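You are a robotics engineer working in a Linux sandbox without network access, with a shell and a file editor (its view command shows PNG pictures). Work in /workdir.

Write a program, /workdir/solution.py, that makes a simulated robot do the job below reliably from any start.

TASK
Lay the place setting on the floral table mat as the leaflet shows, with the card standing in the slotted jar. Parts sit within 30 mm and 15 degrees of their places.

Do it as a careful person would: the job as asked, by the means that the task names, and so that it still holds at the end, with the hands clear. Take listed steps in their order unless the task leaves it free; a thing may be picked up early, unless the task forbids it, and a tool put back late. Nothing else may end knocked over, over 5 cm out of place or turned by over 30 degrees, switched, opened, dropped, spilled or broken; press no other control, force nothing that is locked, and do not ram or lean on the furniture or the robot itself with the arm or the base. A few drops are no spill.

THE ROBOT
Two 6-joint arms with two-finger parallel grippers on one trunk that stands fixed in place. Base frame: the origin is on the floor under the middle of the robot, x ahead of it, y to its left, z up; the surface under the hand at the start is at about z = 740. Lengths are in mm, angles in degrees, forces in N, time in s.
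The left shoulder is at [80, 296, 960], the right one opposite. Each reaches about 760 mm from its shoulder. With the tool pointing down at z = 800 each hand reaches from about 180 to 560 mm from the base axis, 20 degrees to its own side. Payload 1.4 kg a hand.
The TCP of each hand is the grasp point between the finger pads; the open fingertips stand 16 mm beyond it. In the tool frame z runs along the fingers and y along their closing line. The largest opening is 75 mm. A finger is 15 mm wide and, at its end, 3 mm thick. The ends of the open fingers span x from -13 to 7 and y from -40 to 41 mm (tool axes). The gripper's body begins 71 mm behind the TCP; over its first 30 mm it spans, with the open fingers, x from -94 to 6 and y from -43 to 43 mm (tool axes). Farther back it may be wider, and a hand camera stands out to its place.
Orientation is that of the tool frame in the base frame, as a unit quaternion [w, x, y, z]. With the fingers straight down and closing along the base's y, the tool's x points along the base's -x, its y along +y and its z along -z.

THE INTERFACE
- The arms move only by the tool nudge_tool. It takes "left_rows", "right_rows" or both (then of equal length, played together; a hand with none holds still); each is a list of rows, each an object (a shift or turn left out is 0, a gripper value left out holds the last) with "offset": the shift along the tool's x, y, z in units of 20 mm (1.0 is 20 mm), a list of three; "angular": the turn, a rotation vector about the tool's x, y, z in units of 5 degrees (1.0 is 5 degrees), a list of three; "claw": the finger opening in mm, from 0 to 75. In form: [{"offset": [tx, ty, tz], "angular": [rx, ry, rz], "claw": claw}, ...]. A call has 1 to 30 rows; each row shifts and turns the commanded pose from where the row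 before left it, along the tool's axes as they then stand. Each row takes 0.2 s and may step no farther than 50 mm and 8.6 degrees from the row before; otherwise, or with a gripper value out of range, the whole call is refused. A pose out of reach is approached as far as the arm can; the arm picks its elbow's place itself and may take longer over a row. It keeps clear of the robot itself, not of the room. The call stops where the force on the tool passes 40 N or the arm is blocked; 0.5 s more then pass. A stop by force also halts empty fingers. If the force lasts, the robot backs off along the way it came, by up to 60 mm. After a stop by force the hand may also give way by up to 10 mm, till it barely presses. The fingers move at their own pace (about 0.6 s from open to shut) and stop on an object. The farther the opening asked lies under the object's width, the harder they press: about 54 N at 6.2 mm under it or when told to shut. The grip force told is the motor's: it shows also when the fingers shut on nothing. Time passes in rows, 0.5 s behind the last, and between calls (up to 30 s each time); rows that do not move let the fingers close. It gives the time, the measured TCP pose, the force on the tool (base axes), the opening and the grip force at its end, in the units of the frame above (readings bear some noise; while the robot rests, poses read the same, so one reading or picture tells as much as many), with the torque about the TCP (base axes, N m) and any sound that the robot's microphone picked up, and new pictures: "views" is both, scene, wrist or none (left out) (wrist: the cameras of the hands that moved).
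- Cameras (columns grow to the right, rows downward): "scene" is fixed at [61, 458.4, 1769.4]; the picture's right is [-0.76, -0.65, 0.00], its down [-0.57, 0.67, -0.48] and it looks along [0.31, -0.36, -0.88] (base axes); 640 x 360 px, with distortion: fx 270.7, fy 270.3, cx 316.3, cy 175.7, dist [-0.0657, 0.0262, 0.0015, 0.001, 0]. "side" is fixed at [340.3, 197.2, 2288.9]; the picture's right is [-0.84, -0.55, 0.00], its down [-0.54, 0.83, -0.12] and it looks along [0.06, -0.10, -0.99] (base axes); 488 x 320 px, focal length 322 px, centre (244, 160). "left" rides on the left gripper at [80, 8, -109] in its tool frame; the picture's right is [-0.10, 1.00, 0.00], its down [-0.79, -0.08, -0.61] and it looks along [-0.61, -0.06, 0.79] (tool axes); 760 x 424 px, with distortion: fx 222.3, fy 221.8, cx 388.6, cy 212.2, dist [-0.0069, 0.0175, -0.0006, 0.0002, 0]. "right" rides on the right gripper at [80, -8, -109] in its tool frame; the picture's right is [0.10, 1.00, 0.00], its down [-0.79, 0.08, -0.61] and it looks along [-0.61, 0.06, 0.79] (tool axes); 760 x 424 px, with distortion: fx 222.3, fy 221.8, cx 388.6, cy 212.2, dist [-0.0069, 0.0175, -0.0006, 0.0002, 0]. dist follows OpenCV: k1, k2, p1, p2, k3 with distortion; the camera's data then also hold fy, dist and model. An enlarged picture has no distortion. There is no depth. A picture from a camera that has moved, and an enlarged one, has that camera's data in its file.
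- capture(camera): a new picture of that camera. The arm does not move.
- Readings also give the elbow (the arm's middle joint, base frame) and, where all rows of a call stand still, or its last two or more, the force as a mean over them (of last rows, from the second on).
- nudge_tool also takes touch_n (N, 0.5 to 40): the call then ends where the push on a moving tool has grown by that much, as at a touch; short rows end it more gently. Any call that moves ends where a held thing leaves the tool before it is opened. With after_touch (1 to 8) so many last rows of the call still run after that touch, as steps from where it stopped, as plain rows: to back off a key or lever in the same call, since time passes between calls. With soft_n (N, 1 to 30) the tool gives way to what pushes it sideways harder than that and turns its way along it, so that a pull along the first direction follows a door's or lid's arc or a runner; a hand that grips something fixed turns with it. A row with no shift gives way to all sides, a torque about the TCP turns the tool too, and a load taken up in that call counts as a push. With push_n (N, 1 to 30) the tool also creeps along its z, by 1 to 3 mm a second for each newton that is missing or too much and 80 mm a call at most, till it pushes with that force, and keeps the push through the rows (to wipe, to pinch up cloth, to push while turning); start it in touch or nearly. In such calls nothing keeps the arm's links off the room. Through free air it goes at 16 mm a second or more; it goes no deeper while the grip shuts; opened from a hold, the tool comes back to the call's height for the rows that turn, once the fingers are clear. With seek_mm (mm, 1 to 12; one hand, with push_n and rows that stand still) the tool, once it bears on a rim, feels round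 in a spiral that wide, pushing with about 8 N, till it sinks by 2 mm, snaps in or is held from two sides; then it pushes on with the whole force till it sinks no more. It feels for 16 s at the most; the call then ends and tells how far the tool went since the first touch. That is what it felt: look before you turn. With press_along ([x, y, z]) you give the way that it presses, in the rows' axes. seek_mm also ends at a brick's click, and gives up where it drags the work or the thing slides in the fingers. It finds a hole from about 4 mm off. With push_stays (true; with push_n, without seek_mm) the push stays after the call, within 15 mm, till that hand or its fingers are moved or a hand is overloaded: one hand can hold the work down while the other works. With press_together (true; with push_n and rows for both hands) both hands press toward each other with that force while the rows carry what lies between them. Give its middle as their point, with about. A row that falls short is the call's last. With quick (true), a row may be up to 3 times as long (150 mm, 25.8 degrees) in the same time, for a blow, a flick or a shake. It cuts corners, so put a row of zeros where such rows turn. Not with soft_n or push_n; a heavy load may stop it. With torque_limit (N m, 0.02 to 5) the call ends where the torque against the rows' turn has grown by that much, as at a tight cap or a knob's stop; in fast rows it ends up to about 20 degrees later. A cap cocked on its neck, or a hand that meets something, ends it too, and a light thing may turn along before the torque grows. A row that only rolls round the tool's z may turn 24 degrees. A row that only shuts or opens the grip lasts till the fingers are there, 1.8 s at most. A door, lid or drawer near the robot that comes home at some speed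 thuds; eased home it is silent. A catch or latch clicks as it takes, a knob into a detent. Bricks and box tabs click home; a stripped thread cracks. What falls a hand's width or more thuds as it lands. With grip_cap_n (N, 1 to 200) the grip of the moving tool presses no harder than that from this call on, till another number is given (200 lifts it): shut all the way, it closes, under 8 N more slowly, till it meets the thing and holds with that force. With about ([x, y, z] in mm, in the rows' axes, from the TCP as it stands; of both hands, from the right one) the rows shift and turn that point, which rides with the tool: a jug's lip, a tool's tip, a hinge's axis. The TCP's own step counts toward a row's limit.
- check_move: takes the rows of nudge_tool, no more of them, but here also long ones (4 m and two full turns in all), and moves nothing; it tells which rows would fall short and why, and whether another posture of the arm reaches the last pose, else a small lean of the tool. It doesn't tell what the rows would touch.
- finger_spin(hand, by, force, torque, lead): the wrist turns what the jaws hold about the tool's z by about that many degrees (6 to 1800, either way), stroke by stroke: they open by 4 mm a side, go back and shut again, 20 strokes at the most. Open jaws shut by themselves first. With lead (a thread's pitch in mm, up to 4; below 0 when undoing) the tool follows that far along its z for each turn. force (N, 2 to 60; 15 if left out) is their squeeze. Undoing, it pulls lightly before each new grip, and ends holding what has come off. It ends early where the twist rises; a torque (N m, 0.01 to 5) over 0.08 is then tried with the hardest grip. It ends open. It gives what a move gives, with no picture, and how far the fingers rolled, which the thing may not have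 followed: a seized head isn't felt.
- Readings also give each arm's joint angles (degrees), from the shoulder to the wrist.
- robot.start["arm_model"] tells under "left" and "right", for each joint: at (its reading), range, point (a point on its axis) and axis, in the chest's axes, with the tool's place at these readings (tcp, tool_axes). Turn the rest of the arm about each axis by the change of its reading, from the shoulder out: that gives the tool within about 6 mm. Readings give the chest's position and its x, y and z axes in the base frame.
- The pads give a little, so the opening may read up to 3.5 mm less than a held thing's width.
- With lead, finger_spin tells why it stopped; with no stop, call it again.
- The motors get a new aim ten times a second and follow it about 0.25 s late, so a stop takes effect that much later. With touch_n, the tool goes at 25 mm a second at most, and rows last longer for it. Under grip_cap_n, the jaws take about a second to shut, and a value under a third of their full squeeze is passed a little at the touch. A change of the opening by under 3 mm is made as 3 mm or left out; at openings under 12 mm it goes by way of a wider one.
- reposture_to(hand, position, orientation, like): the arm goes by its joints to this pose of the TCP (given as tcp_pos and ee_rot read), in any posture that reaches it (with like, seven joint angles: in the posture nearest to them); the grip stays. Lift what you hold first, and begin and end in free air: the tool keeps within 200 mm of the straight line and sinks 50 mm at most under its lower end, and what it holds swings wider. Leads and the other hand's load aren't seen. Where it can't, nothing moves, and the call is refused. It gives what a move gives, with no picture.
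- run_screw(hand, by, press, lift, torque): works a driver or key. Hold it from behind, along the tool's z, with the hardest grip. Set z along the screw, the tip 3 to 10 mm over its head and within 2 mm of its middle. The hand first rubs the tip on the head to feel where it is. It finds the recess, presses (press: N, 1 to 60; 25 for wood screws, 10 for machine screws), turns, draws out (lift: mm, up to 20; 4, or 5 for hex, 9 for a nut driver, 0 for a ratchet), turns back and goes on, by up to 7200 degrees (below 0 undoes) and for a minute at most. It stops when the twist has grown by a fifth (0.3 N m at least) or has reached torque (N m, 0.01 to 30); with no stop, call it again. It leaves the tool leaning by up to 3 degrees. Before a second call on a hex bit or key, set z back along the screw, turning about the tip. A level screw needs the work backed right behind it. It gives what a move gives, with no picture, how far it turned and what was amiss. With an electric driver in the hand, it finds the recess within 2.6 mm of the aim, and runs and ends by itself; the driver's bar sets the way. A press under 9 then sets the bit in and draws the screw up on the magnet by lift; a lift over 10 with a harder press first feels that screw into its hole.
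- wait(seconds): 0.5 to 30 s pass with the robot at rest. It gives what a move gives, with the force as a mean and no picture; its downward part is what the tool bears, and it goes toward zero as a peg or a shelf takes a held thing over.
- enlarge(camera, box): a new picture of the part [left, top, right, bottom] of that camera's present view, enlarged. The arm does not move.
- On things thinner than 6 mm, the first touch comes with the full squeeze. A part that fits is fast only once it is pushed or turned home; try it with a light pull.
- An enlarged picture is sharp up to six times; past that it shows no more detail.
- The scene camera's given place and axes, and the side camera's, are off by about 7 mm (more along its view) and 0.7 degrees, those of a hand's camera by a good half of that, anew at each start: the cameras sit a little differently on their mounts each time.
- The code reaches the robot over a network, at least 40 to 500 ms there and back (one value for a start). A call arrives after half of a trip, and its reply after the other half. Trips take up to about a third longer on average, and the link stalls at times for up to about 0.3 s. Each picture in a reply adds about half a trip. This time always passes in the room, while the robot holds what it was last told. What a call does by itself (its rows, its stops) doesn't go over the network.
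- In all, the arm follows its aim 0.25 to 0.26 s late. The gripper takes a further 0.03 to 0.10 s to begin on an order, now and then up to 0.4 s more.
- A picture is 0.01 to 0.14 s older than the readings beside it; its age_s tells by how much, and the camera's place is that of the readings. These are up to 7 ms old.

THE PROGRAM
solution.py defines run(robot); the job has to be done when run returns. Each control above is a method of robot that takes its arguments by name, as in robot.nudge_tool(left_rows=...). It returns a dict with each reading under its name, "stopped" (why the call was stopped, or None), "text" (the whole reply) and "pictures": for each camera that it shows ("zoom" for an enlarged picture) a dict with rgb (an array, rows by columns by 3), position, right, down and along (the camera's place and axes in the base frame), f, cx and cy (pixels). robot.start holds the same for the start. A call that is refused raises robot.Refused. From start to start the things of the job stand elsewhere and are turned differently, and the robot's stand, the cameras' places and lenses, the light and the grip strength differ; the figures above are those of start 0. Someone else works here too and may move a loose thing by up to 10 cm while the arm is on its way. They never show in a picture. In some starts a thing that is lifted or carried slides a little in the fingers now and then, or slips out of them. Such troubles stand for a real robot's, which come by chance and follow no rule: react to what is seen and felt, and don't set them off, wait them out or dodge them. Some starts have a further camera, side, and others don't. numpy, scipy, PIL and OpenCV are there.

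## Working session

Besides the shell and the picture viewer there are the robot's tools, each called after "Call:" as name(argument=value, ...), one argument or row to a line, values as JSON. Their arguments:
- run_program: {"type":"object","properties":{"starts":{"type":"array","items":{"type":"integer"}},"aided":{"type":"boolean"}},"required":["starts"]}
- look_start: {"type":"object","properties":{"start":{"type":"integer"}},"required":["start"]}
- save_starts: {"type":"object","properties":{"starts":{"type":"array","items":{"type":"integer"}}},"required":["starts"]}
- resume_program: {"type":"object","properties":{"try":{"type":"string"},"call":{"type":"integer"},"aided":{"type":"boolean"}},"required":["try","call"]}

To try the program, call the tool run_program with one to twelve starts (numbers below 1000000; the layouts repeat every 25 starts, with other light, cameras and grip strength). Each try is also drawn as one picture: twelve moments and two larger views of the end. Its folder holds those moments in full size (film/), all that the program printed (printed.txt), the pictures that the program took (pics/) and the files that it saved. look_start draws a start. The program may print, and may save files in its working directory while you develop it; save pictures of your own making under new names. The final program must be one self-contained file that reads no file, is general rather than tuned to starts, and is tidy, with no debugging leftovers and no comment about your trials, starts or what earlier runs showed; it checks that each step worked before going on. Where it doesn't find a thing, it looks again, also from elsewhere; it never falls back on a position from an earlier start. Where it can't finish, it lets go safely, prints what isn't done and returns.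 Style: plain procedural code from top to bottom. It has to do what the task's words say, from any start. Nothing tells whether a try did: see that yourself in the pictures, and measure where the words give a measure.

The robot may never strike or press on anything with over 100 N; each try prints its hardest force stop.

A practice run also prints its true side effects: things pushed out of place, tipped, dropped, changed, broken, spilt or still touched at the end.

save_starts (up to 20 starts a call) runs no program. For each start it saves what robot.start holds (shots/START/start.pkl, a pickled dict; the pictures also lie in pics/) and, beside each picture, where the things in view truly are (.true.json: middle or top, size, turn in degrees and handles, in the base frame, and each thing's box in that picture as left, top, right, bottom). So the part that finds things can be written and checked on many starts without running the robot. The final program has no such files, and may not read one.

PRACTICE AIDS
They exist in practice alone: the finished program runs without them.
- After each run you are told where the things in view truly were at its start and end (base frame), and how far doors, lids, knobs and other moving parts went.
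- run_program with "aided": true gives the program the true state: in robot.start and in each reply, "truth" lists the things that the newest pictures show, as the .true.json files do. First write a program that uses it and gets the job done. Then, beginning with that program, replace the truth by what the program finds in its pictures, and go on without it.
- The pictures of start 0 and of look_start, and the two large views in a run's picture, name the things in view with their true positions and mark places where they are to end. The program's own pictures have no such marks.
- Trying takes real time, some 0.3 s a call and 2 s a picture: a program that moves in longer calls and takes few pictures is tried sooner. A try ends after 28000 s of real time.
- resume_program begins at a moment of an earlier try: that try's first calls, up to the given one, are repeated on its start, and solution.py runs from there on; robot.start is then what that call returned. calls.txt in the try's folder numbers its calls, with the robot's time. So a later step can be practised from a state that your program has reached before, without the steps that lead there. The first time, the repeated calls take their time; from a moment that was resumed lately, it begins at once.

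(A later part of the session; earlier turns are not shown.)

```bash
cd /workdir; grep -v '^#' runs/022_start72/log.txt | cut -c1-190 | sed -n '4,400p' | awk 'NR<=110' ; cat runs/022_start72/printed.txt
```

```text
gauge [-14.5  -3.3   0.    0.    0.    0.4]
search @63 leaflet v10 0.86 seen1.0 [639 -27 740  -2] err[-2  1  0] yaw1 next[0.41] (2s)
search @63 big plate v10 0.63 seen1.0 [282 375 770   0] err[-2  1  0] next[] (2s)
search @63 small plate v10 0.58 seen1.0 [ 278 -425  770    0] err[-2  1  0] next[0.2] (2s)
search @63 bowl v10 0.71 seen1.0 [ 563 -365  740    0] err[-2  0  0] next[] (1s)
search @63 glass v10 0.59 seen1.0 [ 625 -515  740    0] err[-1  0  0] next[] (1s)
search @63 rest v10 0.48 seen1.0 [525 374 740  -2] err[0 2 0] yaw1 next[0.39] (2s)
search @69 rest v2 0.49 seen1.0 [528 379 740  -3] err[3 7 0] yaw1 next[0.4] (1s)
search @69 jar v10 0.67 seen1.0 [557 232 740  21] err[-5  1  0] yaw4 next[0.55] (2s)
search @69 card v10 0.41 seen1.0 [659 309 747 -32] err[ 1 -1  0] yaw-1 next[0.35] (5s)
search @73 card v2 0.46 seen1.0 [653 311 747 -31] err[-5  1  0] yaw1 next[] (2s)
search @73 spoon v10 0.58 seen1.0 [554 380 744 -92] err[  2   6 -13] yaw1 next[0.52] (9s)
search @77 spoon v2 0.75 seen1.0 [563 381 754 -94] err[11  7 -3] yaw0 next[0.36] (4s)
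search @77 fork v10 0.66 seen1.0 [769 334 735  30] err[ 4  5 -4] yaw0 next[0.41] (10s)
search @82 fork v2 0.81 seen1.0 [768 332 743  30] err[3 3 4] yaw0 next[0.53] (4s)
search @86 big plate v2 0.77 seen0.9 [278 377 770   0] err[-6  3  0] next[] (1s)
plan_move @86 big plate   r c   4 last q[ 53  69  79 -35 -44  75]->[ -6  47 125  -5 -68  14] mis0 at[  21. -122.   15.] out34 (1s)
glance @89 big plate 0.80 seen0.9 moved[ 3. -1.] [280 376 770   0] err[-3  2  0] (0s)
take @91 big plate True width 3.4 (0s)
search @102 big plate v2 0.76 seen1.0 [381 -56 745   0] err[-2 -1  0] next[] (1s)
glance @103 mat 0.97 seen0.6 moved[-0. -1.] [401 -51 745   0] err[ 0 -1  0] yaw-0 (0s)
lay @103 big plate DONE off [-0. -5.  0. -0.] (6s)
search @107 small plate v2 0.76 seen1.0 [ 276 -424  770    0] err[-4  2  0] next[] (1s)
plan_move @107 small plate l c   4 last q[-59  81  46 -13  38 -74]->[-18  54  97   8  62 -20] mis0 at[16. 92. 14.] out6 (2s)
glance @111 small plate 0.86 seen1.0 moved[1. 2.] [ 277 -422  770    0] err[-3  4  0] (0s)
take @113 small plate True width 3.3 (0s)
search @124 small plate v2 0.48 seen1.0 [376 -60 749   0] err[-4 -2  0] next[0.21] (1s)
glance @125 mat 0.87 seen0.5 moved[-0. -0.] [402 -50 745   0] err[0 0 0] yaw0 (0s)
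lay @125 small plate DONE off [ -6. -10.   0.  -0.] (7s)
search @130 bowl v2 0.69 seen1.0 [ 565 -363  740    0] err[1 2 0] next[] (1s)
plan_move @130 bowl        r c   2 last q[-17  40  95  26  -7  67]->[ 21  26 115  24 -13  46] mis0 at[-61. -11.  58.] out0 (7s)
glance @136 bowl 0.78 seen0.9 moved[ 1. -2.] [ 565 -365  740    0] err[1 0 0] (0s)
take @139 bowl True width 5.2 (0s)
search @149 bowl v2 0.44 seen1.0 [382 -50 753  60] err[-2  1  0] next[] (1s)
glance @150 mat 0.86 seen0.5 moved[-2. -0.] [400 -51 745   0] err[-2  0  0] yaw-0 (0s)
lay @150 bowl DONE off [ 0. -0.  0. 60.] (11s)
search @155 spoon v2 0.72 seen1.0 [561 377 731 -94] err[ 10   3 -26] yaw-0 next[0.46] (3s)
plan_move @155 spoon NONE (1s)
search @159 card v2 0.38 seen1.0 [681 314 747 -32] err[23  5  0] yaw-0 next[0.32] (2s)
search @161 card v3 0.36 seen1.0 [656 313 747 -32] err[-2  3  0] yaw0 next[] (2s)
search @164 card v4 0.37 seen1.0 [657 314 747 -32] err[-1  5  0] yaw-0 next[0.18] (3s)
search @179 card v3 0.39 seen1.0 [667 314 747 -46] err[9 4 0] yaw-14 next[0.36] (2s)
search @184 card v2 0.59 seen1.0 [654 312 747 -32] err[-4  2  0] yaw-0 next[0.18] (2s)
plan_move @184 spoon NONE (1s)
make_room @184 spoon False (23s)
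search @188 fork v2 0.79 seen1.0 [765 332 745  30] err[0 3 6] yaw0 next[0.6] (3s)
plan_move @188 fork        l c 121 via [379. 300.  60.] q[ -5  73  47  11 -15   5]->[-28  38 114  39 -41 -91] mis30 at[-70.  -4.  19.] out0 (58s)
search @192 card v2 0.68 seen1.0 [657 309 747 -31] err[-1 -1  0] yaw1 next[0.2] (2s)
plan_move @192 fork        l c  79 via [429. 300. -60.] q[  4  81  33  12   0 -38]->[18 49 95 44 47 70] mis0 at[-23.   6.  20.] out0 (61s)
search @196 jar v2 0.80 seen1.0 [559 232 740  17] err[-2  0  0] yaw1 next[] (1s)
plan_move @196 jar         l c   3 last q[ -3  64  55  55   1 -93]->[-12  62  58  54   1 -86] mis0 at[ 0.  0. 25.] out0 (13s)
glance @199 jar 0.89 seen1.0 moved[1. 3.] [561 234 740  17] err[-1  3  0] yaw0 (0s)
take @202 jar True width 44.5 (0s)
search @210 jar v2 0.64 seen1.0 [531 149 745   5] err[-1  2  0] yaw1 next[] (1s)
set_aside @210 jar True (16s)
make_room @210 fork True (86s)
search @214 fork v2 0.80 seen1.0 [764 331 752  30] err[-1  2 13] yaw0 next[0.39] (4s)
plan_move @214 fork        l c 109 via [379. 300.  60.] q[ -7  79  38   9 -30   0]->[-29  45 109  44 -51 -93] mis15 at[-51.  -5.  18.] out0 (68s)
search @218 card v2 0.58 seen1.0 [660 312 747 -31] err[2 2 0] yaw0 next[0.18] (2s)
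plan_move @218 fork        l c  71 via [429. 300. -60.] q[ -5  70  54   5 -26 -28]->[ 29  35 124  13  53  84] mis0 at[-70.   0.  16.] out0 (61s)
search @222 jar v2 0.49 seen1.0 [533 150 745   6] err[1 3 0] yaw1 next[0.28] (1s)
plan_move @222 jar         l c   2 last q[-23  59  64  51   1  98]->[-28  63  56  55   1  98] mis0 at[ 0.  0. 25.] out0 (19s)
glance @225 jar 0.60 seen1.0 moved[-4. -1.] [529 149 745   5] err[-4  2  0] yaw0 (0s)
take @228 jar True width 45.5 (0s)
search @236 jar v2 0.59 seen1.0 [529 102 745   0] err[-5  2  0] yaw-0 next[0.28] (1s)
set_aside @236 jar True (23s)
make_room @236 fork True (93s)
search @241 fork v2 0.80 seen1.0 [761 331 748  30] err[-4  2  9] yaw0 next[0.37] (4s)
plan_move @241 fork        l c  58 via [429. 300. -60.] q[ -4  76  44   7 -25 -26]->[ 24  35 125   6  53  77] mis0 at[-46.   0.  16.] out0 (16s)
come_to @241 FAILED (1s)
search @245 fork v2 0.80 seen1.0 [764 331 753  30] err[-1  2 13] yaw0 next[0.43] (4s)
plan_move @245 fork        l c  71 via [429. 300. -60.] q[ -5  70  54   5 -26 -28]->[ 29  35 124  13  53  84] mis0 at[-70.   0.  16.] out0 (15s)
come_to @245 FAILED (1s)
search @249 fork v2 0.80 seen1.0 [762 330 753  30] err[-3  1 13] yaw0 next[0.39] (3s)
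plan_move @249 fork        l c 110 via [429. 300. -60.] q[ -1  76  39  18 -18 -50]->[ 21  44 103  37  45  74] mis15 at[-46.   4.  19.] out0 (16s)
search @253 card v2 0.43 seen1.0 [661 309 747 -31] err[ 3 -1  0] yaw0 next[0.22] (2s)
plan_move @253 fork        l c 115 via [428. 400.  90.] q[ 1 75 46  0 -4  4]->[  -4   50   95   45  -51 -101] mis30 at[-24.  -2.  17.] out0 (72s)
make_room @253 fork False (76s)
come_to @253 FAILED (1s)
search @258 fork v2 0.82 seen1.0 [764 331 748  30] err[-1  3  8] yaw0 next[0.38] (2s)
plan_move @258 fork        l c  58 via [429. 300. -60.] q[ -4  77  41   9 -25 -26]->[ 24  35 125   6  53  77] mis0 at[-46.   0.  16.] out0 (11s)
come_to @258 FAILED (0s)
search @263 fork v2 0.81 seen1.0 [765 332 748  30] err[0 3 8] yaw0 next[0.39] (2s)
plan_move @263 fork NONE (17s)
search @267 card v2 0.59 seen1.0 [656 310 747 -33] err[-3  0  0] yaw-1 next[0.23] (2s)
plan_move @267 fork        l c  60 via [429. 300. -60.] q[ -2  72  52   1 -18 -31]->[ 25  39 116  21  54  78] mis0 at[-48.   2.  17.] out0 (13s)
search @271 spoon v2 0.82 seen1.0 [551 377 759 -94] err[-1  3  2] yaw0 next[0.35] (3s)
plan_move @271 spoon       l c  22 last q[ 15  67  48  59   1 -75]->[ -7  48  90  37   1 -10] mis0 at[-10.   0.  16.] out0 (4s)
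glance @273 spoon 0.82 seen0.9 moved[4. 5.] [555 382 755 -93] err[ 3  8 -2] yaw0 (0s)
take @277 spoon True width 11.8 (0s)
search @286 spoon v2 0.79 seen1.0 [ 430  248  741 -179] err[-2  1  2] yaw0 next[0.34] (3s)
set_aside @286 spoon True (9s)
make_room @286 fork True (33s)
search @290 fork v2 0.81 seen1.0 [766 328 742  29] err[1 0 3] yaw0 next[0.37] (3s)
plan_move @290 fork        l c 119 via [428. 400.  90.] q[ -5  79  33  23 -18 -12]->[  -7   48   93   49  -40 -103] mis15 at[-69.  -2.  18.] out0 (14s)
search @296 card v2 0.38 seen1.0 [659 311 747 -33] err[1 1 0] yaw-1 next[0.19] (2s)
search @298 card v3 0.46 seen1.0 [659 311 747 -31] err[0 1 0] yaw0 next[0.19] (2s)
glance @301 card 0.91 seen0.6 moved[-3. -1.] [656 311 747 -32] err[-3  1  0] yaw-0 (0s)
search @309 card v2 0.56 seen1.0 [672 334 747 -31] err[-2 -2  0] yaw0 next[0.2] (2s)
push_block @309 left c13 goal [677. 341. -31.] dir [ 0.   0.5 -0.9] (3s)
make_room @309 fork True (14s)
search @313 fork v2 0.81 seen1.0 [764 333 745  30] err[-1  4  5] yaw0 next[0.52] (3s)
plan_move @313 fork NONE (11s)
search @318 card v2 0.56 seen1.0 [670 337 747 -32] err[-4  0  0] yaw-0 next[0.2] (2s)
plan_move @318 fork        l c  62 via [429. 300. -60.] q[ -2  72  47  13 -14 -33]->[ 24  37 114  27  44  78] mis0 at[-69.   2.  18.] out0 (13s)
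search @322 spoon v2 0.81 seen1.0 [ 428  250  739 -178] err[-5  3  0] yaw0 next[0.37] (4s)
plan_move @322 spoon       l c   1 last q[ -6  47  90  37   1 -12]->[-10  47  91  37   1  16] mis0 at[-10.   0.  16.] out0 (10s)
glance @326 spoon 0.85 seen0.9 moved[1. 1.] [ 429  251  740 -178] err[-3  3  0] yaw0 (0s)
take @330 spoon True width 11.6 (0s)
search @338 spoon v2 0.80 seen1.0 [431 250 734 150] err[-3  1 -6] yaw-0 next[0.49] (3s)
the arms find no way to move the spoon
the fork does not come to lie in its place
the arms find no way to move the fork
the arms find no way to move the fork
Not done: bowl, fork
```

```bash
cd /workdir; grep -v '^#' runs/022_start72/log.txt | cut -c1-170 | sed -n '114,400p' | grep -v '^search.* card v' | head -150
```

```text
set_aside @338 spoon True (15s)
make_room @338 fork True (42s)
search @342 fork v2 0.79 seen1.0 [764 331 753  30] err[-1  2 13] yaw0 next[0.37] (4s)
plan_move @342 fork        l c 118 via [428. 400.  90.] q[  2  73  43  21  -4 -52]->[ -3  26 136 -10 -32 -98] mis15 at[-67.   6.  20.] out0 (16s)
plan_move @346 fork        l c  62 via [429. 300. -60.] q[ -2  73  43  19 -13 -34]->[ 24  37 114  27  44  78] mis0 at[-69.   2.  18.] out0 (14s)
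search @350 spoon v2 0.84 seen1.0 [429 250 738 150] err[-6  1 -1] yaw-1 next[0.37] (2s)
plan_move @350 spoon       l c   1 last q[-10  47  91  37   1  16]->[ -7  48  90  37   1 -10] mis0 at[-10.   0.  16.] out0 (9s)
glance @353 spoon 0.81 seen0.9 moved[2. 1.] [430 251 740 150] err[-4  1  0] yaw-0 (0s)
take @357 spoon True width 11.6 (0s)
search @365 spoon v2 0.84 seen1.0 [ 430  253  741 -180] err[-3  5  2] yaw0 next[0.35] (3s)
set_aside @365 spoon True (14s)
make_room @365 fork True (41s)
search @370 glass v2 0.61 seen1.0 [ 626 -514  740    0] err[1 2 0] next[] (0s)
plan_move @370 glass       r c   8 last q[-24  60  57  22 -14 -15]->[  2  37  96  20 -33 -47] mis0 at[ 0.  0. 78.] out0 (4s)
glance @375 glass 0.43 seen0.4 moved[-3.  0.] [ 624 -513  740    0] err[-2  2  0] (0s)
take @378 glass True width 59.1 (0s)
search @387 glass v2 0.58 seen1.0 [ 525 -216  745   60] err[-1  1  0] next[] (1s)
glance @388 mat none (0s)
lay @388 glass DONE off [ 2.  4.  0. 60.] (8s)
search @392 jar v2 0.64 seen1.0 [534 100 745   0] err[0 0 0] yaw-1 next[0.32] (1s)
glance @393 mat none (0s)
plan_move @393 jar         l c   1 last q[-28  64  54  56   1  99]->[-26  58  66  50   1 100] mis0 at[ 0.  0. 25.] out0 (2s)
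glance @396 jar 0.61 seen1.0 moved[-3.  1.] [530 101 745   0] err[-4  1  0] yaw-0 (0s)
take @399 jar True width 45.4 (0s)
search @407 jar v2 0.64 seen1.0 [519 120 745   1] err[-6  1  0] yaw1 next[] (1s)
glance @408 mat 0.91 seen0.6 moved[-4.  4.] [398 -46 745   0] err[-4  4  0] yaw-0 (0s)
lay @408 jar DONE off [-2. -1.  0.  1.] (8s)
glance @417 card 0.82 seen0.7 moved[0. 4.] [676 340 747 -31] err[2 4 0] yaw1 (0s)
push_block @513 left c26 goal [660. 310. -31.] dir [ 0.7  0.2 -0.7] (60s)
plan_move @521 card        l c  58 last q[ 0 67 44 46 19 96]->[-23  56  55  57  15  62] mis25 at[  0. -14.  52.] out0 (12s)
glance @527 card 0.68 seen1.0 moved[ 4. -0.] [665 304 747 -25] err[ 2 -1  0] yaw-0 (0s)
take @530 card True width 0.6 (0s)
glance @533 jar 0.59 seen1.0 moved[ 1. -1.] [520 119 745   3] err[-5  0  0] yaw2 (0s)
slot_card @538 True (0s)
glance @548 mat 0.90 seen0.6 moved[ 5. -2.] [406 -52 745   1] err[ 5 -2  0] yaw0 (0s)
lay @548 card DONE off [ 4. -1. -3.  3.] (85s)
search @554 mat v3 0.55 seen0.9 [400 -49 745   0] err[-2  2  0] yaw0 next[0.23] (2s)
search @566 glass v2 0.59 seen1.0 [ 525 -215  745   60] err[-1  1  0] next[] (0s)
search @570 bowl v2 0.49 seen1.0 [381 -51 753  60] err[-3  1  0] next[0.3] (1s)
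search @574 small plate v2 0.53 seen1.0 [380 -58 749   0] err[-1  0  0] next[] (1s)
out_of_place @574 ['spoon', 'fork'] (15s)
search @579 spoon v2 0.82 seen1.0 [ 431  251  740 -180] err[-3  3  1] yaw-0 next[0.36] (3s)
plan_move @579 spoon       l c  20 last q[ -9  66  57  64  -6 -14]->[-70  72  40  49  -6 106] mis0 at[-36.   2.  18.] out0 (3s)
glance @585 spoon 0.79 seen0.8 moved[ 5. -0.] [ 435  251  740 -180] err[2 3 0] yaw-0 (0s)
take @589 spoon True width 11.6 (0s)
search @601 spoon v2 0.78 seen1.0 [ 355 -234  751    0] err[-4  0  6] yaw-0 next[0.31] (3s)
glance @602 mat 0.87 seen0.5 moved[-2. -1.] [400 -51 745   0] err[-2 -1  0] yaw-0 (0s)
lay @602 spoon DONE off [ 1. -4.  0. -0.] (13s)
search @608 fork v2 0.78 seen1.0 [796 323 755  55] err[-10  -3  16] yaw-0 next[0.43] (3s)
search @612 fork v2 0.84 seen1.0 [816 334 737  56] err[10  7 -2] yaw0 next[0.43] (3s)
plan_move @612 fork NONE (67s)
make_room @612 fork False (0s)
search @619 mat v3 0.96 seen0.9 [398 -47 745   0] err[-4  3  0] yaw-0 next[0.29] (2s)
search @627 bowl v2 0.51 seen1.0 [377 -49 753  60] err[-7  3  0] next[] (1s)
search @631 small plate v2 0.59 seen1.0 [380 -56 749   0] err[-1  2  0] next[] (0s)
out_of_place @631 ['fork'] (11s)
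search @635 fork v2 0.85 seen1.0 [819 333 733  55] err[13  7 -7] yaw0 next[0.42] (3s)
plan_move @635 fork NONE (61s)
make_room @635 fork False (0s)
search @642 mat v3 0.92 seen0.9 [398 -49 745   0] err[-4  1  0] yaw-0 next[0.31] (1s)
search @650 bowl v2 0.36 seen1.0 [378 -49 753  60] err[-6  2  0] next[0.18] (1s)
search @652 bowl v3 0.37 seen1.0 [379 -50 753  60] err[-5  1  0] next[] (1s)
search @655 bowl v4 0.37 seen1.0 [379 -51 753  60] err[-5  1  0] next[] (1s)
out_of_place @655 ['bowl', 'fork'] (13s)
cpu 1107.829645
```

View /workdir/runs/022_start72/film.png

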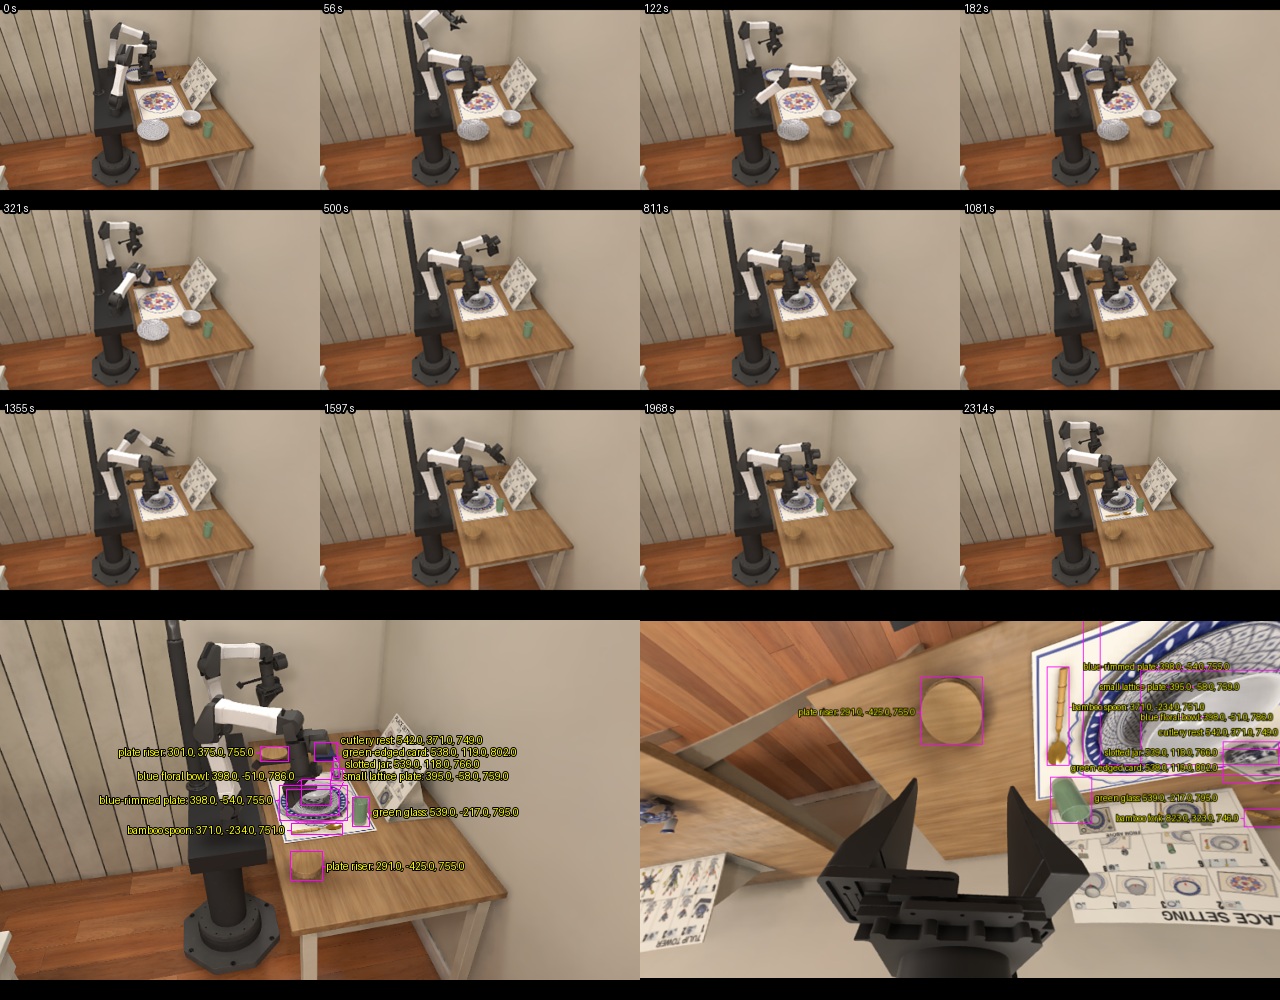

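```bash
cd /workdir; for s in 73 67 51; do echo == $s; grep -v '^#' runs/022_start$s/log.txt | grep -E '^(plan_move|take|glance|slot_card|push_block|search) @[0-9]+ (card|True|False|left)' | cut -c1-170 | awk '/plan_move/{f=1} f' | head -14; done; awk '/^plan_move @[0-9]+ card/{f=1} f' runs/022_start73/log.txt | cut -c1-200 | head -30
```

```text
== 73
plan_move @252 card        l c  89 last q[ -4  74  40  30  28 110]->[-23  59  49  63  15  69] mis43 at[-0. 28. 52.] out0 (49s)
glance @257 card 0.62 seen0.9 moved[-1. -8.] [721 187 747 -12] err[ 3 -4  0] yaw-3 (0s)
take @260 card True width 0.3 (0s)
slot_card @266 True (0s)
search @272 card v2 0.70 seen1.0 [530  70 777   2] err[1 0 2] yaw0 next[] (1s)
search @283 card v2 0.66 seen1.0 [530  72 775   2] err[1 3 0] yaw0 next[] (1s)
== 67
plan_move @345 card        l c  79 last q[-4 77 38 27 23 82]->[-11  48  73  58  29  77] mis43 at[ 0.  0. 52.] out0 (31s)
glance @348 card 0.55 seen0.9 moved[-2.  2.] [729 226 747 -17] err[ 7 -3  0] yaw-3 (0s)
take @352 card False width 26.2 (0s)
search @356 card v2 0.78 seen1.0 [727 229 747 -11] err[6 2 0] yaw1 next[] (2s)
plan_move @356 card        l c  76 last q[-3 76 40 27 25 85]->[-11  48  73  58  29  77] mis43 at[ 0.  0. 52.] out0 (35s)
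glance @360 card 0.55 seen0.9 moved[ 2. -5.] [729 225 747 -15] err[ 7 -3  0] yaw-3 (0s)
take @364 card False width 26.2 (0s)
search @368 card v2 0.75 seen1.0 [736 227 747  -9] err[5 2 0] yaw-0 next[] (2s)
plan_move @368 card        l c  85 last q[-4 79 32 30 23 82]->[-11  48  73  58  29  77] mis43 at[ 0.  0. 52.] out0 (27s)
glance @373 card 0.54 seen0.9 moved[ 4. -7.] [740 220 747 -11] err[ 8 -4  0] yaw-3 (0s)
take @377 card True width 0.0 (0s)
slot_card @384 True (0s)
search @390 card v2 0.17 seen1.0 [442 202 747 -54] err[-219  -30   34] yaw-46 tilt90 next[] (1s)
search @399 card v3 0.41 seen1.0 [653 237 747  -8] err[-9  5 34] yaw0 tilt90 next[] (1s)
== 51
plan_move @298 card        l c  64 last q[-9 69 47 25 19 73]->[-16  52  65  52  28  70] mis33 at[ 0.  0. 52.] out0 (18s)
glance @304 card 0.65 seen0.9 moved[ 3. -4.] [710 184 747  -6] err[ 2 -3  0] yaw-2 (0s)
take @307 card True width 0.4 (0s)
slot_card @364 False (1s)
search @373 card v2 0.69 seen1.0 [731 186 740   9] err[ 4 -1  6] yaw0 tilt90 next[0.39] (2s)
plan_move @373 card        l c  61 last q[-3 77 42 11 44 54]->[-8 50 80 32 58 71] mis25 at[ 0.  0. 52.] out0 (13s)
glance @377 card none (0s)
take @379 card True width 0.0 (0s)
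slot_card @385 True (0s)
search @391 card v2 0.18 seen1.0 [550 135 747   0] err[-177  -52   14] yaw-9 tilt90 next[] (2s)
search @400 card v3 0.50 seen1.0 [707 182 747  23] err[-20  -4  14] yaw14 tilt90 next[0.19] (3s)
search @404 card v2 0.66 seen1.0 [720 189 747  10] err[-7  2 14] yaw0 tilt90 next[0.31] (2s)
plan_move @404 card        l c  62 last q[-4 73 49  7 42 53]->[-9 45 90 17 56 59] mis25 at[  0. -14.  52.] out0 (14s)
glance @407 card none (0s)
plan_move @252 card        l c  89 last q[ -4  74  40  30  28 110]->[-23  59  49  63  15  69] mis43 at[-0. 28. 52.] out0 (49s)
make_room @252 card False (0s)
#253 t800 l n30 [705.4 243.9 833.7] miss [ 0.3 -1.3  1.5] q [ -2.  63.  53.  28.  29. 111.] F [-1.6, 0.2, 0.2] op 25.7 0.1   
#254 t801 l n2 [705.5 244.  833.9] miss [ 0.4 -1.2  1.7] q [ -2.  63.  53.  28.  29. 111.] F [-1.0, 0.4, -0.3] op 25.7 0.0   
#255 t802 l n2 [706.1 245.4 835.5] miss [1.  0.3 3.3] q [ -1.  63.  53.  29.  29. 112.] F [-6.7, 0.3, 0.6] op 25.7 0.1   
#256 t803 l n2 [705.6 245.4 831.3] miss [ 0.5  0.3 -0.9] q [ -1.  63.  53.  28.  30. 112.] F [-7.2, -1.0, 0.8] op 25.7 0.1   
#257 enlarge {'camera': 'left', 'box': [231, 90, 501, 241]}
glance @257 card 0.62 seen0.9 moved[-1. -8.] [721 187 747 -12] err[ 3 -4  0] yaw-3 (0s)
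#258 t805 l n2 [707.3 237.6 830. ] miss [ 0.9  0.1 -2.2] q [ -2.  65.  49.  31.  31. 114.] F [5.7, 0.5, -1.2] op 25.7 0.1   
#259 t807 l n6 [725.1 215.7 796.3] miss [-0.9  1.1 -2.6] q [ -4.  75.  37.  32.  30. 112.] F [-3.7, 0.7, -0.6] op 25.7 0.1   
#260 t808 l n1 [729.2 214.1 805.6] miss [ 3.1 -0.4  6.7] q [ -4.  75.  35.  33.  30. 112.] F [-1.4, -0.2, 1.2] op 0.3 54.5   
take @260 card True width 0.3 (0s)
#261 t815 l n30 [530.3 104.  853.1] miss [ 1.1 -1.1  1.1] q [-23.  60.  43.  69.  15.  69.] F [-0.7, -0.2, 0.4] op 0.3 53.9   
#262 t816 l n1 [530.  103.9 852.4] miss [ 0.8 -1.2  0.5] q [-23.  60.  42.  69.  15.  69.] F [-2.3, 0.2, 0.6] op 0.3 54.1   
#263 t817 l n3 [504.7 103.7 851.8] miss [ 0.5 -1.5 -0.1] q [-24.  51.  59.  61.  15.  67.] F [2.8, -1.4, -0.5] op 0.3 54.0   
#264 enlarge {'camera': 'left', 'box': [308, 81, 534, 208]}
glance @264 jar 0.57 seen1.0 moved[ 3. -5.] [532  72 745   2] err[ 3 -2  0] yaw3 (0s)
#265 t820 l n5 [530.7  98.1 846.4] miss [ 0.2 -1.7 -0.6] q [-24.  61.  42.  68.  15.  66.] F [-5.6, 2.0, -0.6] op 0.3 53.9   
#266 t823 l n12 [530.3  98.1 828.9] miss [-0.2 -1.7  4.9] q [-24.  60.  47.  63.  15.  65.] F [1.9, -1.1, 3.7] op 0.3 54.0   
slot_card @266 True (0s)
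#267 t824 l n1 [531.3  98.2 825.6] miss [ 0.8 -1.5  1.7] q [-24.  60.  47.  62.  15.  65.] F [0.1, -0.3, 0.5] op 26.4 0.1   
#268 t826 l n7 [530.5 110.6 867.5] miss [ 0.6 -0.8  0.1] q [-22.  59.  41.  71.  15.  67.] F [-1.1, 0.1, -0.6] op 26.4 0.1   
#269 t830 l n11 [399.3  23.2 890.6] miss [ 1.  -2.9  1.2] q [-55.  45.  71.  64. -29.  60.] F [1.4, -1.1, -0.6] op 26.4 0.0   
#270 enlarge {'camera': 'left', 'box': [322, 0, 604, 158]}
#271 t834 l n13 [611.4  46.9 951.8] miss [1.6 1.  5.2] q [-21.  43.  64.  34.  30. 111.] F [0.7, -1.1, -0.3] op 26.4 0.0   
#272 enlarge {'camera': 'left', 'box': [103, 136, 310, 252]}
search @272 card v2 0.70 seen1.0 [530  70 777   2] err[1 0 2] yaw0 next[] (1s)
#273 enlarge {'camera': 'left', 'box': [0, 12, 739, 424]}
glance @273 mat 0.80 seen0.6 moved[3. 1.] [414 -95 745   1] err[3 1 0] yaw1 (0s)
lay @273 card DONE off [ 1. -5.  2.  1.] (56s)
```

```bash
cd /workdir; awk '/^lay @408/,/^push_block @513/' runs/022_start72/log.txt | cut -c1-220 | head -60; cat tools/main_grip.py
```

```text
lay @408 jar DONE off [-2. -1.  0.  1.] (8s)
#409 t1542 l n14 [596.6 352.9 909. ] miss [0.1 0.9 0.3] q [ 4. 52. 45. 61.  9. 72.] F [-0.9, -1.5, 0.2] op 70.4 0.0   
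#410 enlarge {'camera': 'left', 'box': [302, 57, 544, 192]}
#411 t1546 l n13 [494.  412.9 861.3] miss [ 0.7  0.7 -1.6] q [ -6.  50.  85.  46. -52.  80.] F [-0.2, 0.0, -0.7] op 70.4 0.1   
#412 enlarge {'camera': 'left', 'box': [364, 203, 760, 424]}
search @412 card v2 0.53 seen1.0 [676 335 747 -31] err[ 2 -1  0] yaw0 next[0.17] (2s)
#413 t1556 l n30 [672.  408.3 790. ] miss [ 1.7  0.5 -2.4] q [ 20.  67.  59.   9.  26. -66.] F [1.6, -1.5, 0.8] op 25.6 0.1   
#414 t1557 l n4 [671.9 408.5 790.2] miss [ 1.6  0.7 -2.2] q [ 20.  67.  59.   9.  26. -66.] F [1.3, 0.0, 1.4] op 25.6 0.2   
#415 t1558 l n2 [670.8 408.4 790.3] miss [ 0.5  0.6 -2.1] q [ 20.  67.  59.   9.  26. -66.] F [-0.4, 0.0, 0.2] op 25.6 0.0   
#416 t1559 l n2 [669.6 407.1 791.9] miss [-0.6 -0.7 -0.4] q [ 20.  66.  60.   9.  26. -66.] F [1.6, 1.0, -0.4] op 25.6 0.0   
#417 enlarge {'camera': 'left', 'box': [155, 0, 522, 205]}
glance @417 card 0.82 seen0.7 moved[0. 4.] [676 340 747 -31] err[2 4 0] yaw1 (0s)
#418 t1561 l n1 [669.2 410.7 792. ] miss [-0.9 -1.4 -0.4] q [ 20.  66.  61.   9.  26. -66.] F [-4.6, -2.2, 0.5] op 25.6 0.0   
#419 t1563 l n6 [700.4 404.5 762.4] miss [-0.3  1.2  1.9] q [ 19.  78.  43.  14.  24. -68.] F [-7.5, -2.8, 1.1] op 11.6 0.1   
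#420 t1567 l n16 [680.7 367.  763.2] miss [1.4 3.6 2.7] q [ 15.  68.  63.   2.  22. -70.] F [5.1, 2.2, 0.0] op 11.6 0.0   
#421 t1569 l n7 [653.  382.  789.4] miss [-2.  -0.5 -3. ] q [ 18.  60.  72.   2.  24. -68.] F [-1.3, -0.3, -0.5] op 11.6 0.1   
#422 t1574 l n19 [624.4 401.6 951.2] miss [-1.1  1.  -2.6] q [  1.  59.  31.  53. -30.  18.] F [-3.2, 0.6, -1.5] op 11.6 0.2   
#423 enlarge {'camera': 'left', 'box': [84, 116, 290, 230]}
#424 t1580 l n17 [603.2 330.4 940.1] miss [6.3 2.  7.8] q [  6.  40.  63.  49.  24. 100.] F [2.4, -1.1, 1.4] op 11.6 0.1   
#425 enlarge {'camera': 'left', 'box': [234, 0, 508, 153]}
search @425 card v2 0.40 seen1.0 [687 306 747 -24] err[24  1  0] yaw0 next[0.28] (2s)
#426 t1585 l n12 [544.9 300.7 856.7] miss [ 2.1  2.  -1.4] q [-18.  47.  85.  31. -43.  79.] F [0.5, 0.0, 0.3] op 11.6 0.1   
#427 enlarge {'camera': 'left', 'box': [343, 104, 594, 245]}
search @427 card v3 0.42 seen1.0 [660 306 747 -24] err[-3  1  0] yaw1 next[0.21] (3s)
#428 t1596 l n30 [723.4 306.9 907.8] miss [-5.2 -4.1 14.6] q [  -4.   55.   59.   15.  -33. -104.] F [-5.7, 0.4, -1.0] op 11.6 0.0   
#429 t1598 l n6 [730.9 311.9 890.9] miss [ 2.4  0.8 -2.3] q [  -4.   57.   61.    9.  -33. -111.] F [0.8, 0.0, 0.2] op 11.6 0.0   
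#430 enlarge {'camera': 'left', 'box': [415, 99, 760, 291]}
search @430 card v4 0.40 seen1.0 [660 307 747 -24] err[-3  2  0] yaw1 next[] (4s)
#431 t1610 l n30 [608.  272.1 909.1] miss [ 1.1  1.8 -4.9] q [-15.  60.  40.  65. -26.  89.] F [5.9, -2.4, -0.4] op 11.6 0.1   
#432 t1612 l n4 [607.8 272.2 908.1] miss [ 0.8  1.9 -5.9] q [-15.  60.  40.  65. -26.  89.] F [2.4, -0.5, 0.9] op 11.6 0.1   
#433 capture {'camera': 'left'}
#434 t1615 l n12 [589.8 267.5 938.3] miss [2.3 1.3 1.5] q [-19.  44.  71.  29. -44.  48.] F [0.8, -1.6, 0.2] op 11.6 0.0   
#435 capture {'camera': 'left'}
#436 t1620 l n15 [559.5 204.7 894. ] miss [ 0.9  2.6 -0.3] q [-27.  60.  50.  70. -41.  90.] F [-1.9, 1.3, -0.4] op 11.6 0.0   
#437 capture {'camera': 'left'}
search @437 card v3 0.48 seen1.0 [665 307 747 -24] err[2 2 0] yaw0 next[0.3] (2s)
#438 t1628 l n20 [619.8 402.4 946.5] miss [-5.8  1.8 -7.3] q [  1.  59.  33.  54. -30.  18.] F [-15.5, 0.3, -5.4] op 11.6 0.0   
#439 enlarge {'camera': 'left', 'box': [105, 131, 297, 239]}
#440 t1631 l n8 [638.2 289.7 892.5] miss [ -0.9   1.  -21.1] q [-13.  55.  58.  26. -39.  25.] F [5.2, -1.1, 0.0] op 11.6 0.1   
#441 reposture_to {'hand': 'left', 'position': [654.4000000000001, 284.0, 902.7999999999998], 'like': [13.1, 54.9, 0.0, 57.8, 25.7, 128.9, -25.1], 'orientation': [0.2999422666699642, 0.1759661297797124, 0.871832188454029
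#442 t1633 l n1 [639.6 288.4 910.3] miss [ 0.5 -0.2 -3.3] q [-13.  52.  59.  24. -39.  25.] F [3.7, -1.6, -0.9] op 11.6 0.0   
#443 enlarge {'camera': 'left', 'box': [144, 50, 399, 192]}
search @443 card v2 0.42 seen1.0 [681 308 747 -16] err[18  3  0] yaw9 next[] (2s)
#444 t1640 l n15 [594.3 329.2 929.4] miss [-2.6  0.8 -2.9] q [  6.  40.  65.  49.  24. 100.] F [0.6, 0.0, -0.5] op 11.6 0.0   
#445 enlarge {'camera': 'left', 'box': [255, 0, 530, 154]}
search @445 card v3 0.39 seen1.0 [664 305 747 -24] err[1 0 0] yaw1 next[0.19] (3s)
#446 t1650 l n30 [729.4 310.1 895.8] miss [ 0.8 -0.9  2.6] q [  -4.   56.   62.    9.  -34. -111.] F [-2.7, 0.5, 0.2] op 11.6 0.1   
#447 t1652 l n3 [729.4 310.3 896. ] miss [ 0.8 -0.8  2.8] q [  -4.   56.   62.    9.  -34. -111.] F [-1.2, 0.4, 0.0] op 11.6 0.0   
#448 enlarge {'camera': 'left', 'box': [418, 68, 760, 258]}
search @448 card v4 0.37 seen1.0 [662 305 747 -25] err[-1  0  0] yaw-0 next[] (3s)
#449 t1659 l n13 [655.  296.8 887.8] miss [-2.4 -0.3 -8.4] q [ 14.  56.  67.  16.  44. -96.] F [0.4, -0.8, 0.4] op 11.6 0.1   
#450 enlarge {'camera': 'left', 'box': [333, 0, 614, 157]}
#451 t1663 l n9 [550.5 234.4 807.1] miss [1.1 1.5 0.6] q [   6.   51.   79.   37.   27. -101.] F [2.0, 0.1, 0.0] op 11.6 0.1   
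#452 enlarge {'camera': 'left', 'box': [73, 0, 378, 170]}
search @452 card v2 0.41 seen0.7 [655 157 747  36] err[  -8 -148    0] yaw60 next[0.2] (2s)
#453 t1673 l n30 [617.3 211.5 885.6] miss [ -4.8   9.5 -19.1] q [ -2.  35. 100.  -8.  40.  96.] F [1.7, -0.4, 0.4] op 11.6 0.2   
#454 t1675 l n6 [622.7 202.7 904. ] miss [ 0.5  0.6 -0.8] q [ -2.  34. 102. -11.  41. 109.] F [0.8, 0.6, -0.7] op 11.6 0.1   
#455 enlarge {'camera': 'left', 'box': [128, 35, 431, 205]}
search @455 card v3 0.41 seen0.8 [656 152 747  24] err[  -7 -153    0] yaw48 next[0.21] (3s)
#456 t1683 l n15 [562.  121.9 851.1] miss [-0.6 -0.9 -2.3] q [-23.  42.  79.  22.  -3.  31.] F [-0.8, 0.1, 0.3] op 11.6 0.1   
def truth_locate(name):
    peek(name)
    if name in TRUTH: believe(name, shift(*S.random.normal(0, 1.2, 2), 0) @ truth_here(name))
@guarded
def run(robot):
    global locate, glance, PRESS
    dev_start(robot); things_from_truth(); watch()
    locate, glance = truth_locate, lambda *a: None
    try: lay("big plate")
    except Unfinished as e: log(e)
    name = "spoon"; home = S.things[name].copy()
    o = grasps(name)
    for trial in range(12):
        PRESS = (7, 3, 11)[trial % 3]
        truth_locate(name)
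        takes = S.things[name] @ o.come
        lean = np.degrees(np.arcsin(np.abs(o.hold[:, 2, 1]))); straight = np.isclose(o.come, o.hold).all((-1, -2))
        cost = stance_cost("left", name, takes) + o.cost + 100 * (lean < 20) + 30 * ~straight + S.random.uniform(0, 10, len(takes))
        i = cost.argmin()
        if not np.isfinite(cost[i]): log("no grasp"); break
        m = SimpleNamespace(name=name, hand="left", take=takes[i], come=o.come[i], hold=o.hold[i])
        ok = come_to(m) and take(m)
        log("TRIAL", trial, "press", PRESS, "lean", lean[i].round(), "tilt", np.degrees(np.arcsin(o.hold[i, 0, 2])).round(), "straight", straight[i], ok, opening_now("left"))
        if ok:
            glide("left", shift(0, 0, 25) @ m.take, 7); peek(name, note="lifted")
            log("   in hand", to_vector(inv(tool_now("left") @ S.load.pose) @ truth_here(name)) if name in TRUTH else None)
            glide("left", shift(0, 0, 25) @ home @ m.hold); settle("left", 3); glide("left", home @ m.hold, 4, trim=S.trim["left"]); let_go("left")
        park("left")
```

```bash
cd /workdir; awk '/^plan_move @345 card/{f=1} f' runs/022_start67/log.txt | cut -c1-230 | head -12;  awk '/^plan_move @298 card/{f=1} f' runs/022_start51/log.txt | cut -c1-200 | head -40
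```

```text
plan_move @345 card        l c  79 last q[-4 77 38 27 23 82]->[-11  48  73  58  29  77] mis43 at[ 0.  0. 52.] out0 (31s)
#346 t1021 l n15 [703.7 244.7 830.7] miss [-0.1  1.2  1.8] q [-2. 63. 58. 21. 24. 84.] F [0.9, -0.3, -0.2] op 26.2 0.1   
#347 t1022 l n2 [703.4 243.7 828.8] miss [-0.5  0.2 -0.1] q [-2. 64. 57. 23. 25. 84.] F [-3.1, 0.1, 1.1] op 26.2 0.2   
#348 enlarge {'camera': 'left', 'box': [186, 31, 552, 235]}
glance @348 card 0.55 seen0.9 moved[-2.  2.] [729 226 747 -17] err[ 7 -3  0] yaw-3 (0s)
#349 t1024 l n4 [702.3 249.  825.3] miss [-2.5 -0.1 -3.6] q [-0. 66. 51. 29. 31. 92.] F [-5.9, -1.1, 0.6] op 26.2 0.1   
#350 t1026 l n6 [719.5 225.7 784.6] miss [ -9.7  -0.1 -14.5] q [-3. 80. 32. 36. 29. 90.] F [0.0, -0.1, -0.7] op 26.2 0.3   
#351 t1027 l n1 [722.7 225.5 785.1] miss [ -6.5  -0.3 -14. ] q [-2. 81. 31. 36. 29. 90.] F [5.5, -0.6, -0.9] op 26.2 0.0   
#352 t1029 l n7 [706.6 247.9 826.1] miss [ 1.8 -1.2 -2.9] q [-0. 66. 52. 27. 30. 92.] F [3.3, 0.1, 0.2] op 26.2 0.4   
take @352 card False width 26.2 (0s)
#353 t1033 l n14 [693.6 240.8 971.1] miss [-0.9 -0.  -4. ] q [-19.  60.  57.  -1. -49.  77.] F [0.3, -0.1, 0.1] op 26.2 0.1   
#354 enlarge {'camera': 'left', 'box': [62, 142, 340, 297]}
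plan_move @298 card        l c  64 last q[-9 69 47 25 19 73]->[-16  52  65  52  28  70] mis33 at[ 0.  0. 52.] out0 (18s)
#299 t839 l n29 [683.  208.1 833.5] miss [-1.2  2.   0.8] q [-7. 58. 60. 24. 20. 75.] F [-1.7, 0.2, -0.3] op 25.5 0.1   
#300 t840 l n2 [685.8 207.2 834.3] miss [1.6 1.2 1.6] q [-7. 58. 60. 24. 20. 74.] F [3.3, -0.3, -1.3] op 25.5 0.1   
#301 t841 l n2 [683.2 205.6 828.8] miss [-1.  -0.5 -3.9] q [-8. 58. 60. 23. 19. 74.] F [4.2, 0.1, -1.1] op 25.5 0.1   
#302 t842 l n2 [682.6 206.2 829.4] miss [-1.6  0.1 -3.3] q [-8. 58. 60. 23. 19. 74.] F [-1.8, 0.2, -0.8] op 25.5 0.1   
#303 t843 l n2 [685.  206.9 835.6] miss [0.8 0.9 2.9] q [-7. 58. 60. 23. 19. 74.] F [-1.0, -0.2, -0.4] op 25.5 0.0   
#304 enlarge {'camera': 'left', 'box': [201, 27, 553, 223]}
glance @304 card 0.65 seen0.9 moved[ 3. -4.] [710 184 747  -6] err[ 2 -3  0] yaw-2 (0s)
#305 t844 l n1 [688.8 203.2 840.9] miss [1.3 0.3 8.2] q [-8. 58. 58. 25. 20. 75.] F [-2.9, 0.3, 0.7] op 25.5 0.0   
#306 t846 l n6 [710.7 183.4 804.6] miss [ 0.4 -0.3  5.7] q [-9. 69. 45. 26. 19. 74.] F [-6.7, 1.0, 1.0] op 25.5 0.1   
#307 t847 l n1 [714.6 181.4 809.9] miss [ 4.3 -2.3 11. ] q [-9. 69. 44. 26. 19. 74.] F [0.8, 0.2, 0.7] op 0.4 49.7   
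take @307 card True width 0.4 (0s)
#308 t852 l n22 [534.4 124.6 854.8] miss [0.6 1.7 2.8] q [-16.  50.  62.  57.  28.  71.] F [-0.1, 1.0, -0.1] op 0.4 50.5   
#309 t854 l n3 [509.4 124.1 853.6] miss [0.5 1.8 1.6] q [-17.  44.  73.  52.  28.  70.] F [4.4, -0.2, -0.4] op 0.4 50.1   
#310 enlarge {'camera': 'left', 'box': [280, 0, 575, 165]}
glance @310 jar 0.54 seen1.0 moved[ 3. -2.] [537 121 745   3] err[ 1 -1  0] yaw2 (0s)
#311 t856 l n5 [535.5 123.3 847.5] miss [-1.   2.5  0.5] q [-16.  51.  61.  56.  28.  69.] F [-1.5, 0.1, 0.4] op 0.4 50.1   
#312 t857 l n2 [535.2 121.  844.2] miss [-1.3  0.1 -2.7] q [-17.  51.  63.  54.  27.  69.] F [-3.1, 0.4, -1.1] op 0.4 50.2   
#313 t858 l n2 [535.3 121.3 846.2] miss [-1.2  0.5 -0.8] q [-17.  50.  63.  54.  27.  68.] F [-1.7, -0.4, -1.0] op 0.4 50.8   
#314 t859 l n2 [537.2 121.4 849.6] miss [0.7 0.6 2.7] q [-16.  51.  61.  56.  28.  69.] F [-1.1, 0.5, -0.3] op 0.4 50.6   
#315 t862 l n12 [535.9 119.6 834.9] miss [-0.6 -1.3 11. ] q [-17.  51.  64.  53.  28.  69.] F [-1.6, 0.4, 6.2] op 0.4 49.8   
#316 t863 l n4 [537.6 121.1 849.9] miss [1.1 0.3 2.9] q [-16.  51.  61.  56.  28.  69.] F [-0.1, -0.4, -0.1] op 0.4 49.7   
#317 t864 l n1 [538.6 122.  850.5] miss [0.1 1.1 3.6] q [-16.  51.  61.  56.  28.  69.] F [0.3, 0.9, 0.0] op 0.4 50.0   
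#318 t865 l n2 [539.9 119.8 849.4] miss [ 1.4 -1.2  2.4] q [-16.  51.  61.  55.  28.  69.] F [-0.6, 0.9, 0.1] op 0.4 49.6   
#319 t866 l n2 [539.9 119.5 848.9] miss [ 1.4 -1.5  1.9] q [-16.  51.  61.  55.  28.  69.] F [2.6, 0.5, 2.8] op 0.4 49.9   
#320 t867 l n2 [540.2 121.  849.4] miss [1.7 0.1 2.4] q [-16.  51.  61.  56.  28.  69.] F [4.9, -0.9, 3.1] op 0.4 50.0   
#321 t868 l n2 [539.4 119.4 848.7] miss [ 0.9 -1.5  1.7] q [-17.  51.  61.  56.  28.  69.] F [0.5, 0.6, 1.7] op 0.4 50.1   
#322 t869 l n2 [539.6 119.6 848.7] miss [ 1.1 -1.3  1.7] q [-17.  51.  61.  56.  28.  69.] F [4.3, -1.0, 4.2] op 0.4 49.8   
#323 t872 l n12 [539.9 119.7 847. ] miss [ 1.4 -1.2 23. ] q [-16.  50.  63.  53.  28.  68.] F [-0.2, 1.1, 10.3] op 0.4 50.7   
#324 t874 l n4 [536.6 120.3 850.8] miss [-1.9 -0.6  3.8] q [-17.  50.  62.  55.  28.  68.] F [-3.4, 0.5, -0.2] op 0.4 50.1   
#325 t874 l n1 [533.8 120.4 844.3] miss [-0.7 -0.4 -2.6] q [-17.  50.  63.  54.  27.  68.] F [2.2, -0.5, 0.1] op 0.4 50.1   
#326 t877 l n12 [534.5 121.9 834.8] miss [-0.   1.2 10.9] q [-17.  51.  65.  52.  28.  68.] F [1.2, 1.0, 6.9] op 0.4 50.2   
#327 t879 l n4 [533.4 120.6 844.7] miss [-1.1 -0.2 -2.2] q [-17.  51.  63.  55.  27.  68.] F [-0.3, -0.1, -0.4] op 0.4 49.9   
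#328 t880 l n2 [535.7 122.7 839.7] miss [-4.8  1.7 -7.3] q [-17.  52.  61.  56.  27.  69.] F [-1.5, -0.9, -0.3] op 0.4 50.5   
#329 t881 l n2 [538.  121.6 844.8] miss [-2.5  0.6 -2.2] q [-16.  52.  60.  57.  28.  69.] F [2.4, -0.5, 0.6] op 0.4 50.0   
#330 t882 l n2 [538.9 121.7 844.4] miss [-1.6  0.6 -2.6] q [-16.  52.  60.  56.  28.  69.] F [-2.5, 1.2, -0.8] op 0.4 49.5   
#331 t883 l n2 [542.1 119.5 849.8] miss [ 1.6 -1.5  2.8] q [-16.  52.  60.  56.  28.  69.] F [5.0, -1.8, -0.4] op 0.4 50.5   
#332 t884 l n2 [542.6 120.8 849.4] miss [ 2.1 -0.3  2.4] q [-16.  52.  60.  56.  28.  69.] F [1.9, -0.2, 1.2] op 0.4 50.7   
#333 t885 l n2 [540.7 121.4 847.3] miss [0.2 0.4 0.3] q [-16.  52.  60.  56.  28.  69.] F [0.2, 0.7, 0.4] op 0.4 49.6   
#334 t888 l n12 [541.6 121.6 835.6] miss [ 1.1  0.6 11.6] q [-16.  52.  62.  53.  28.  69.] F [4.2, -0.8, 5.8] op 0.4 50.3   
```

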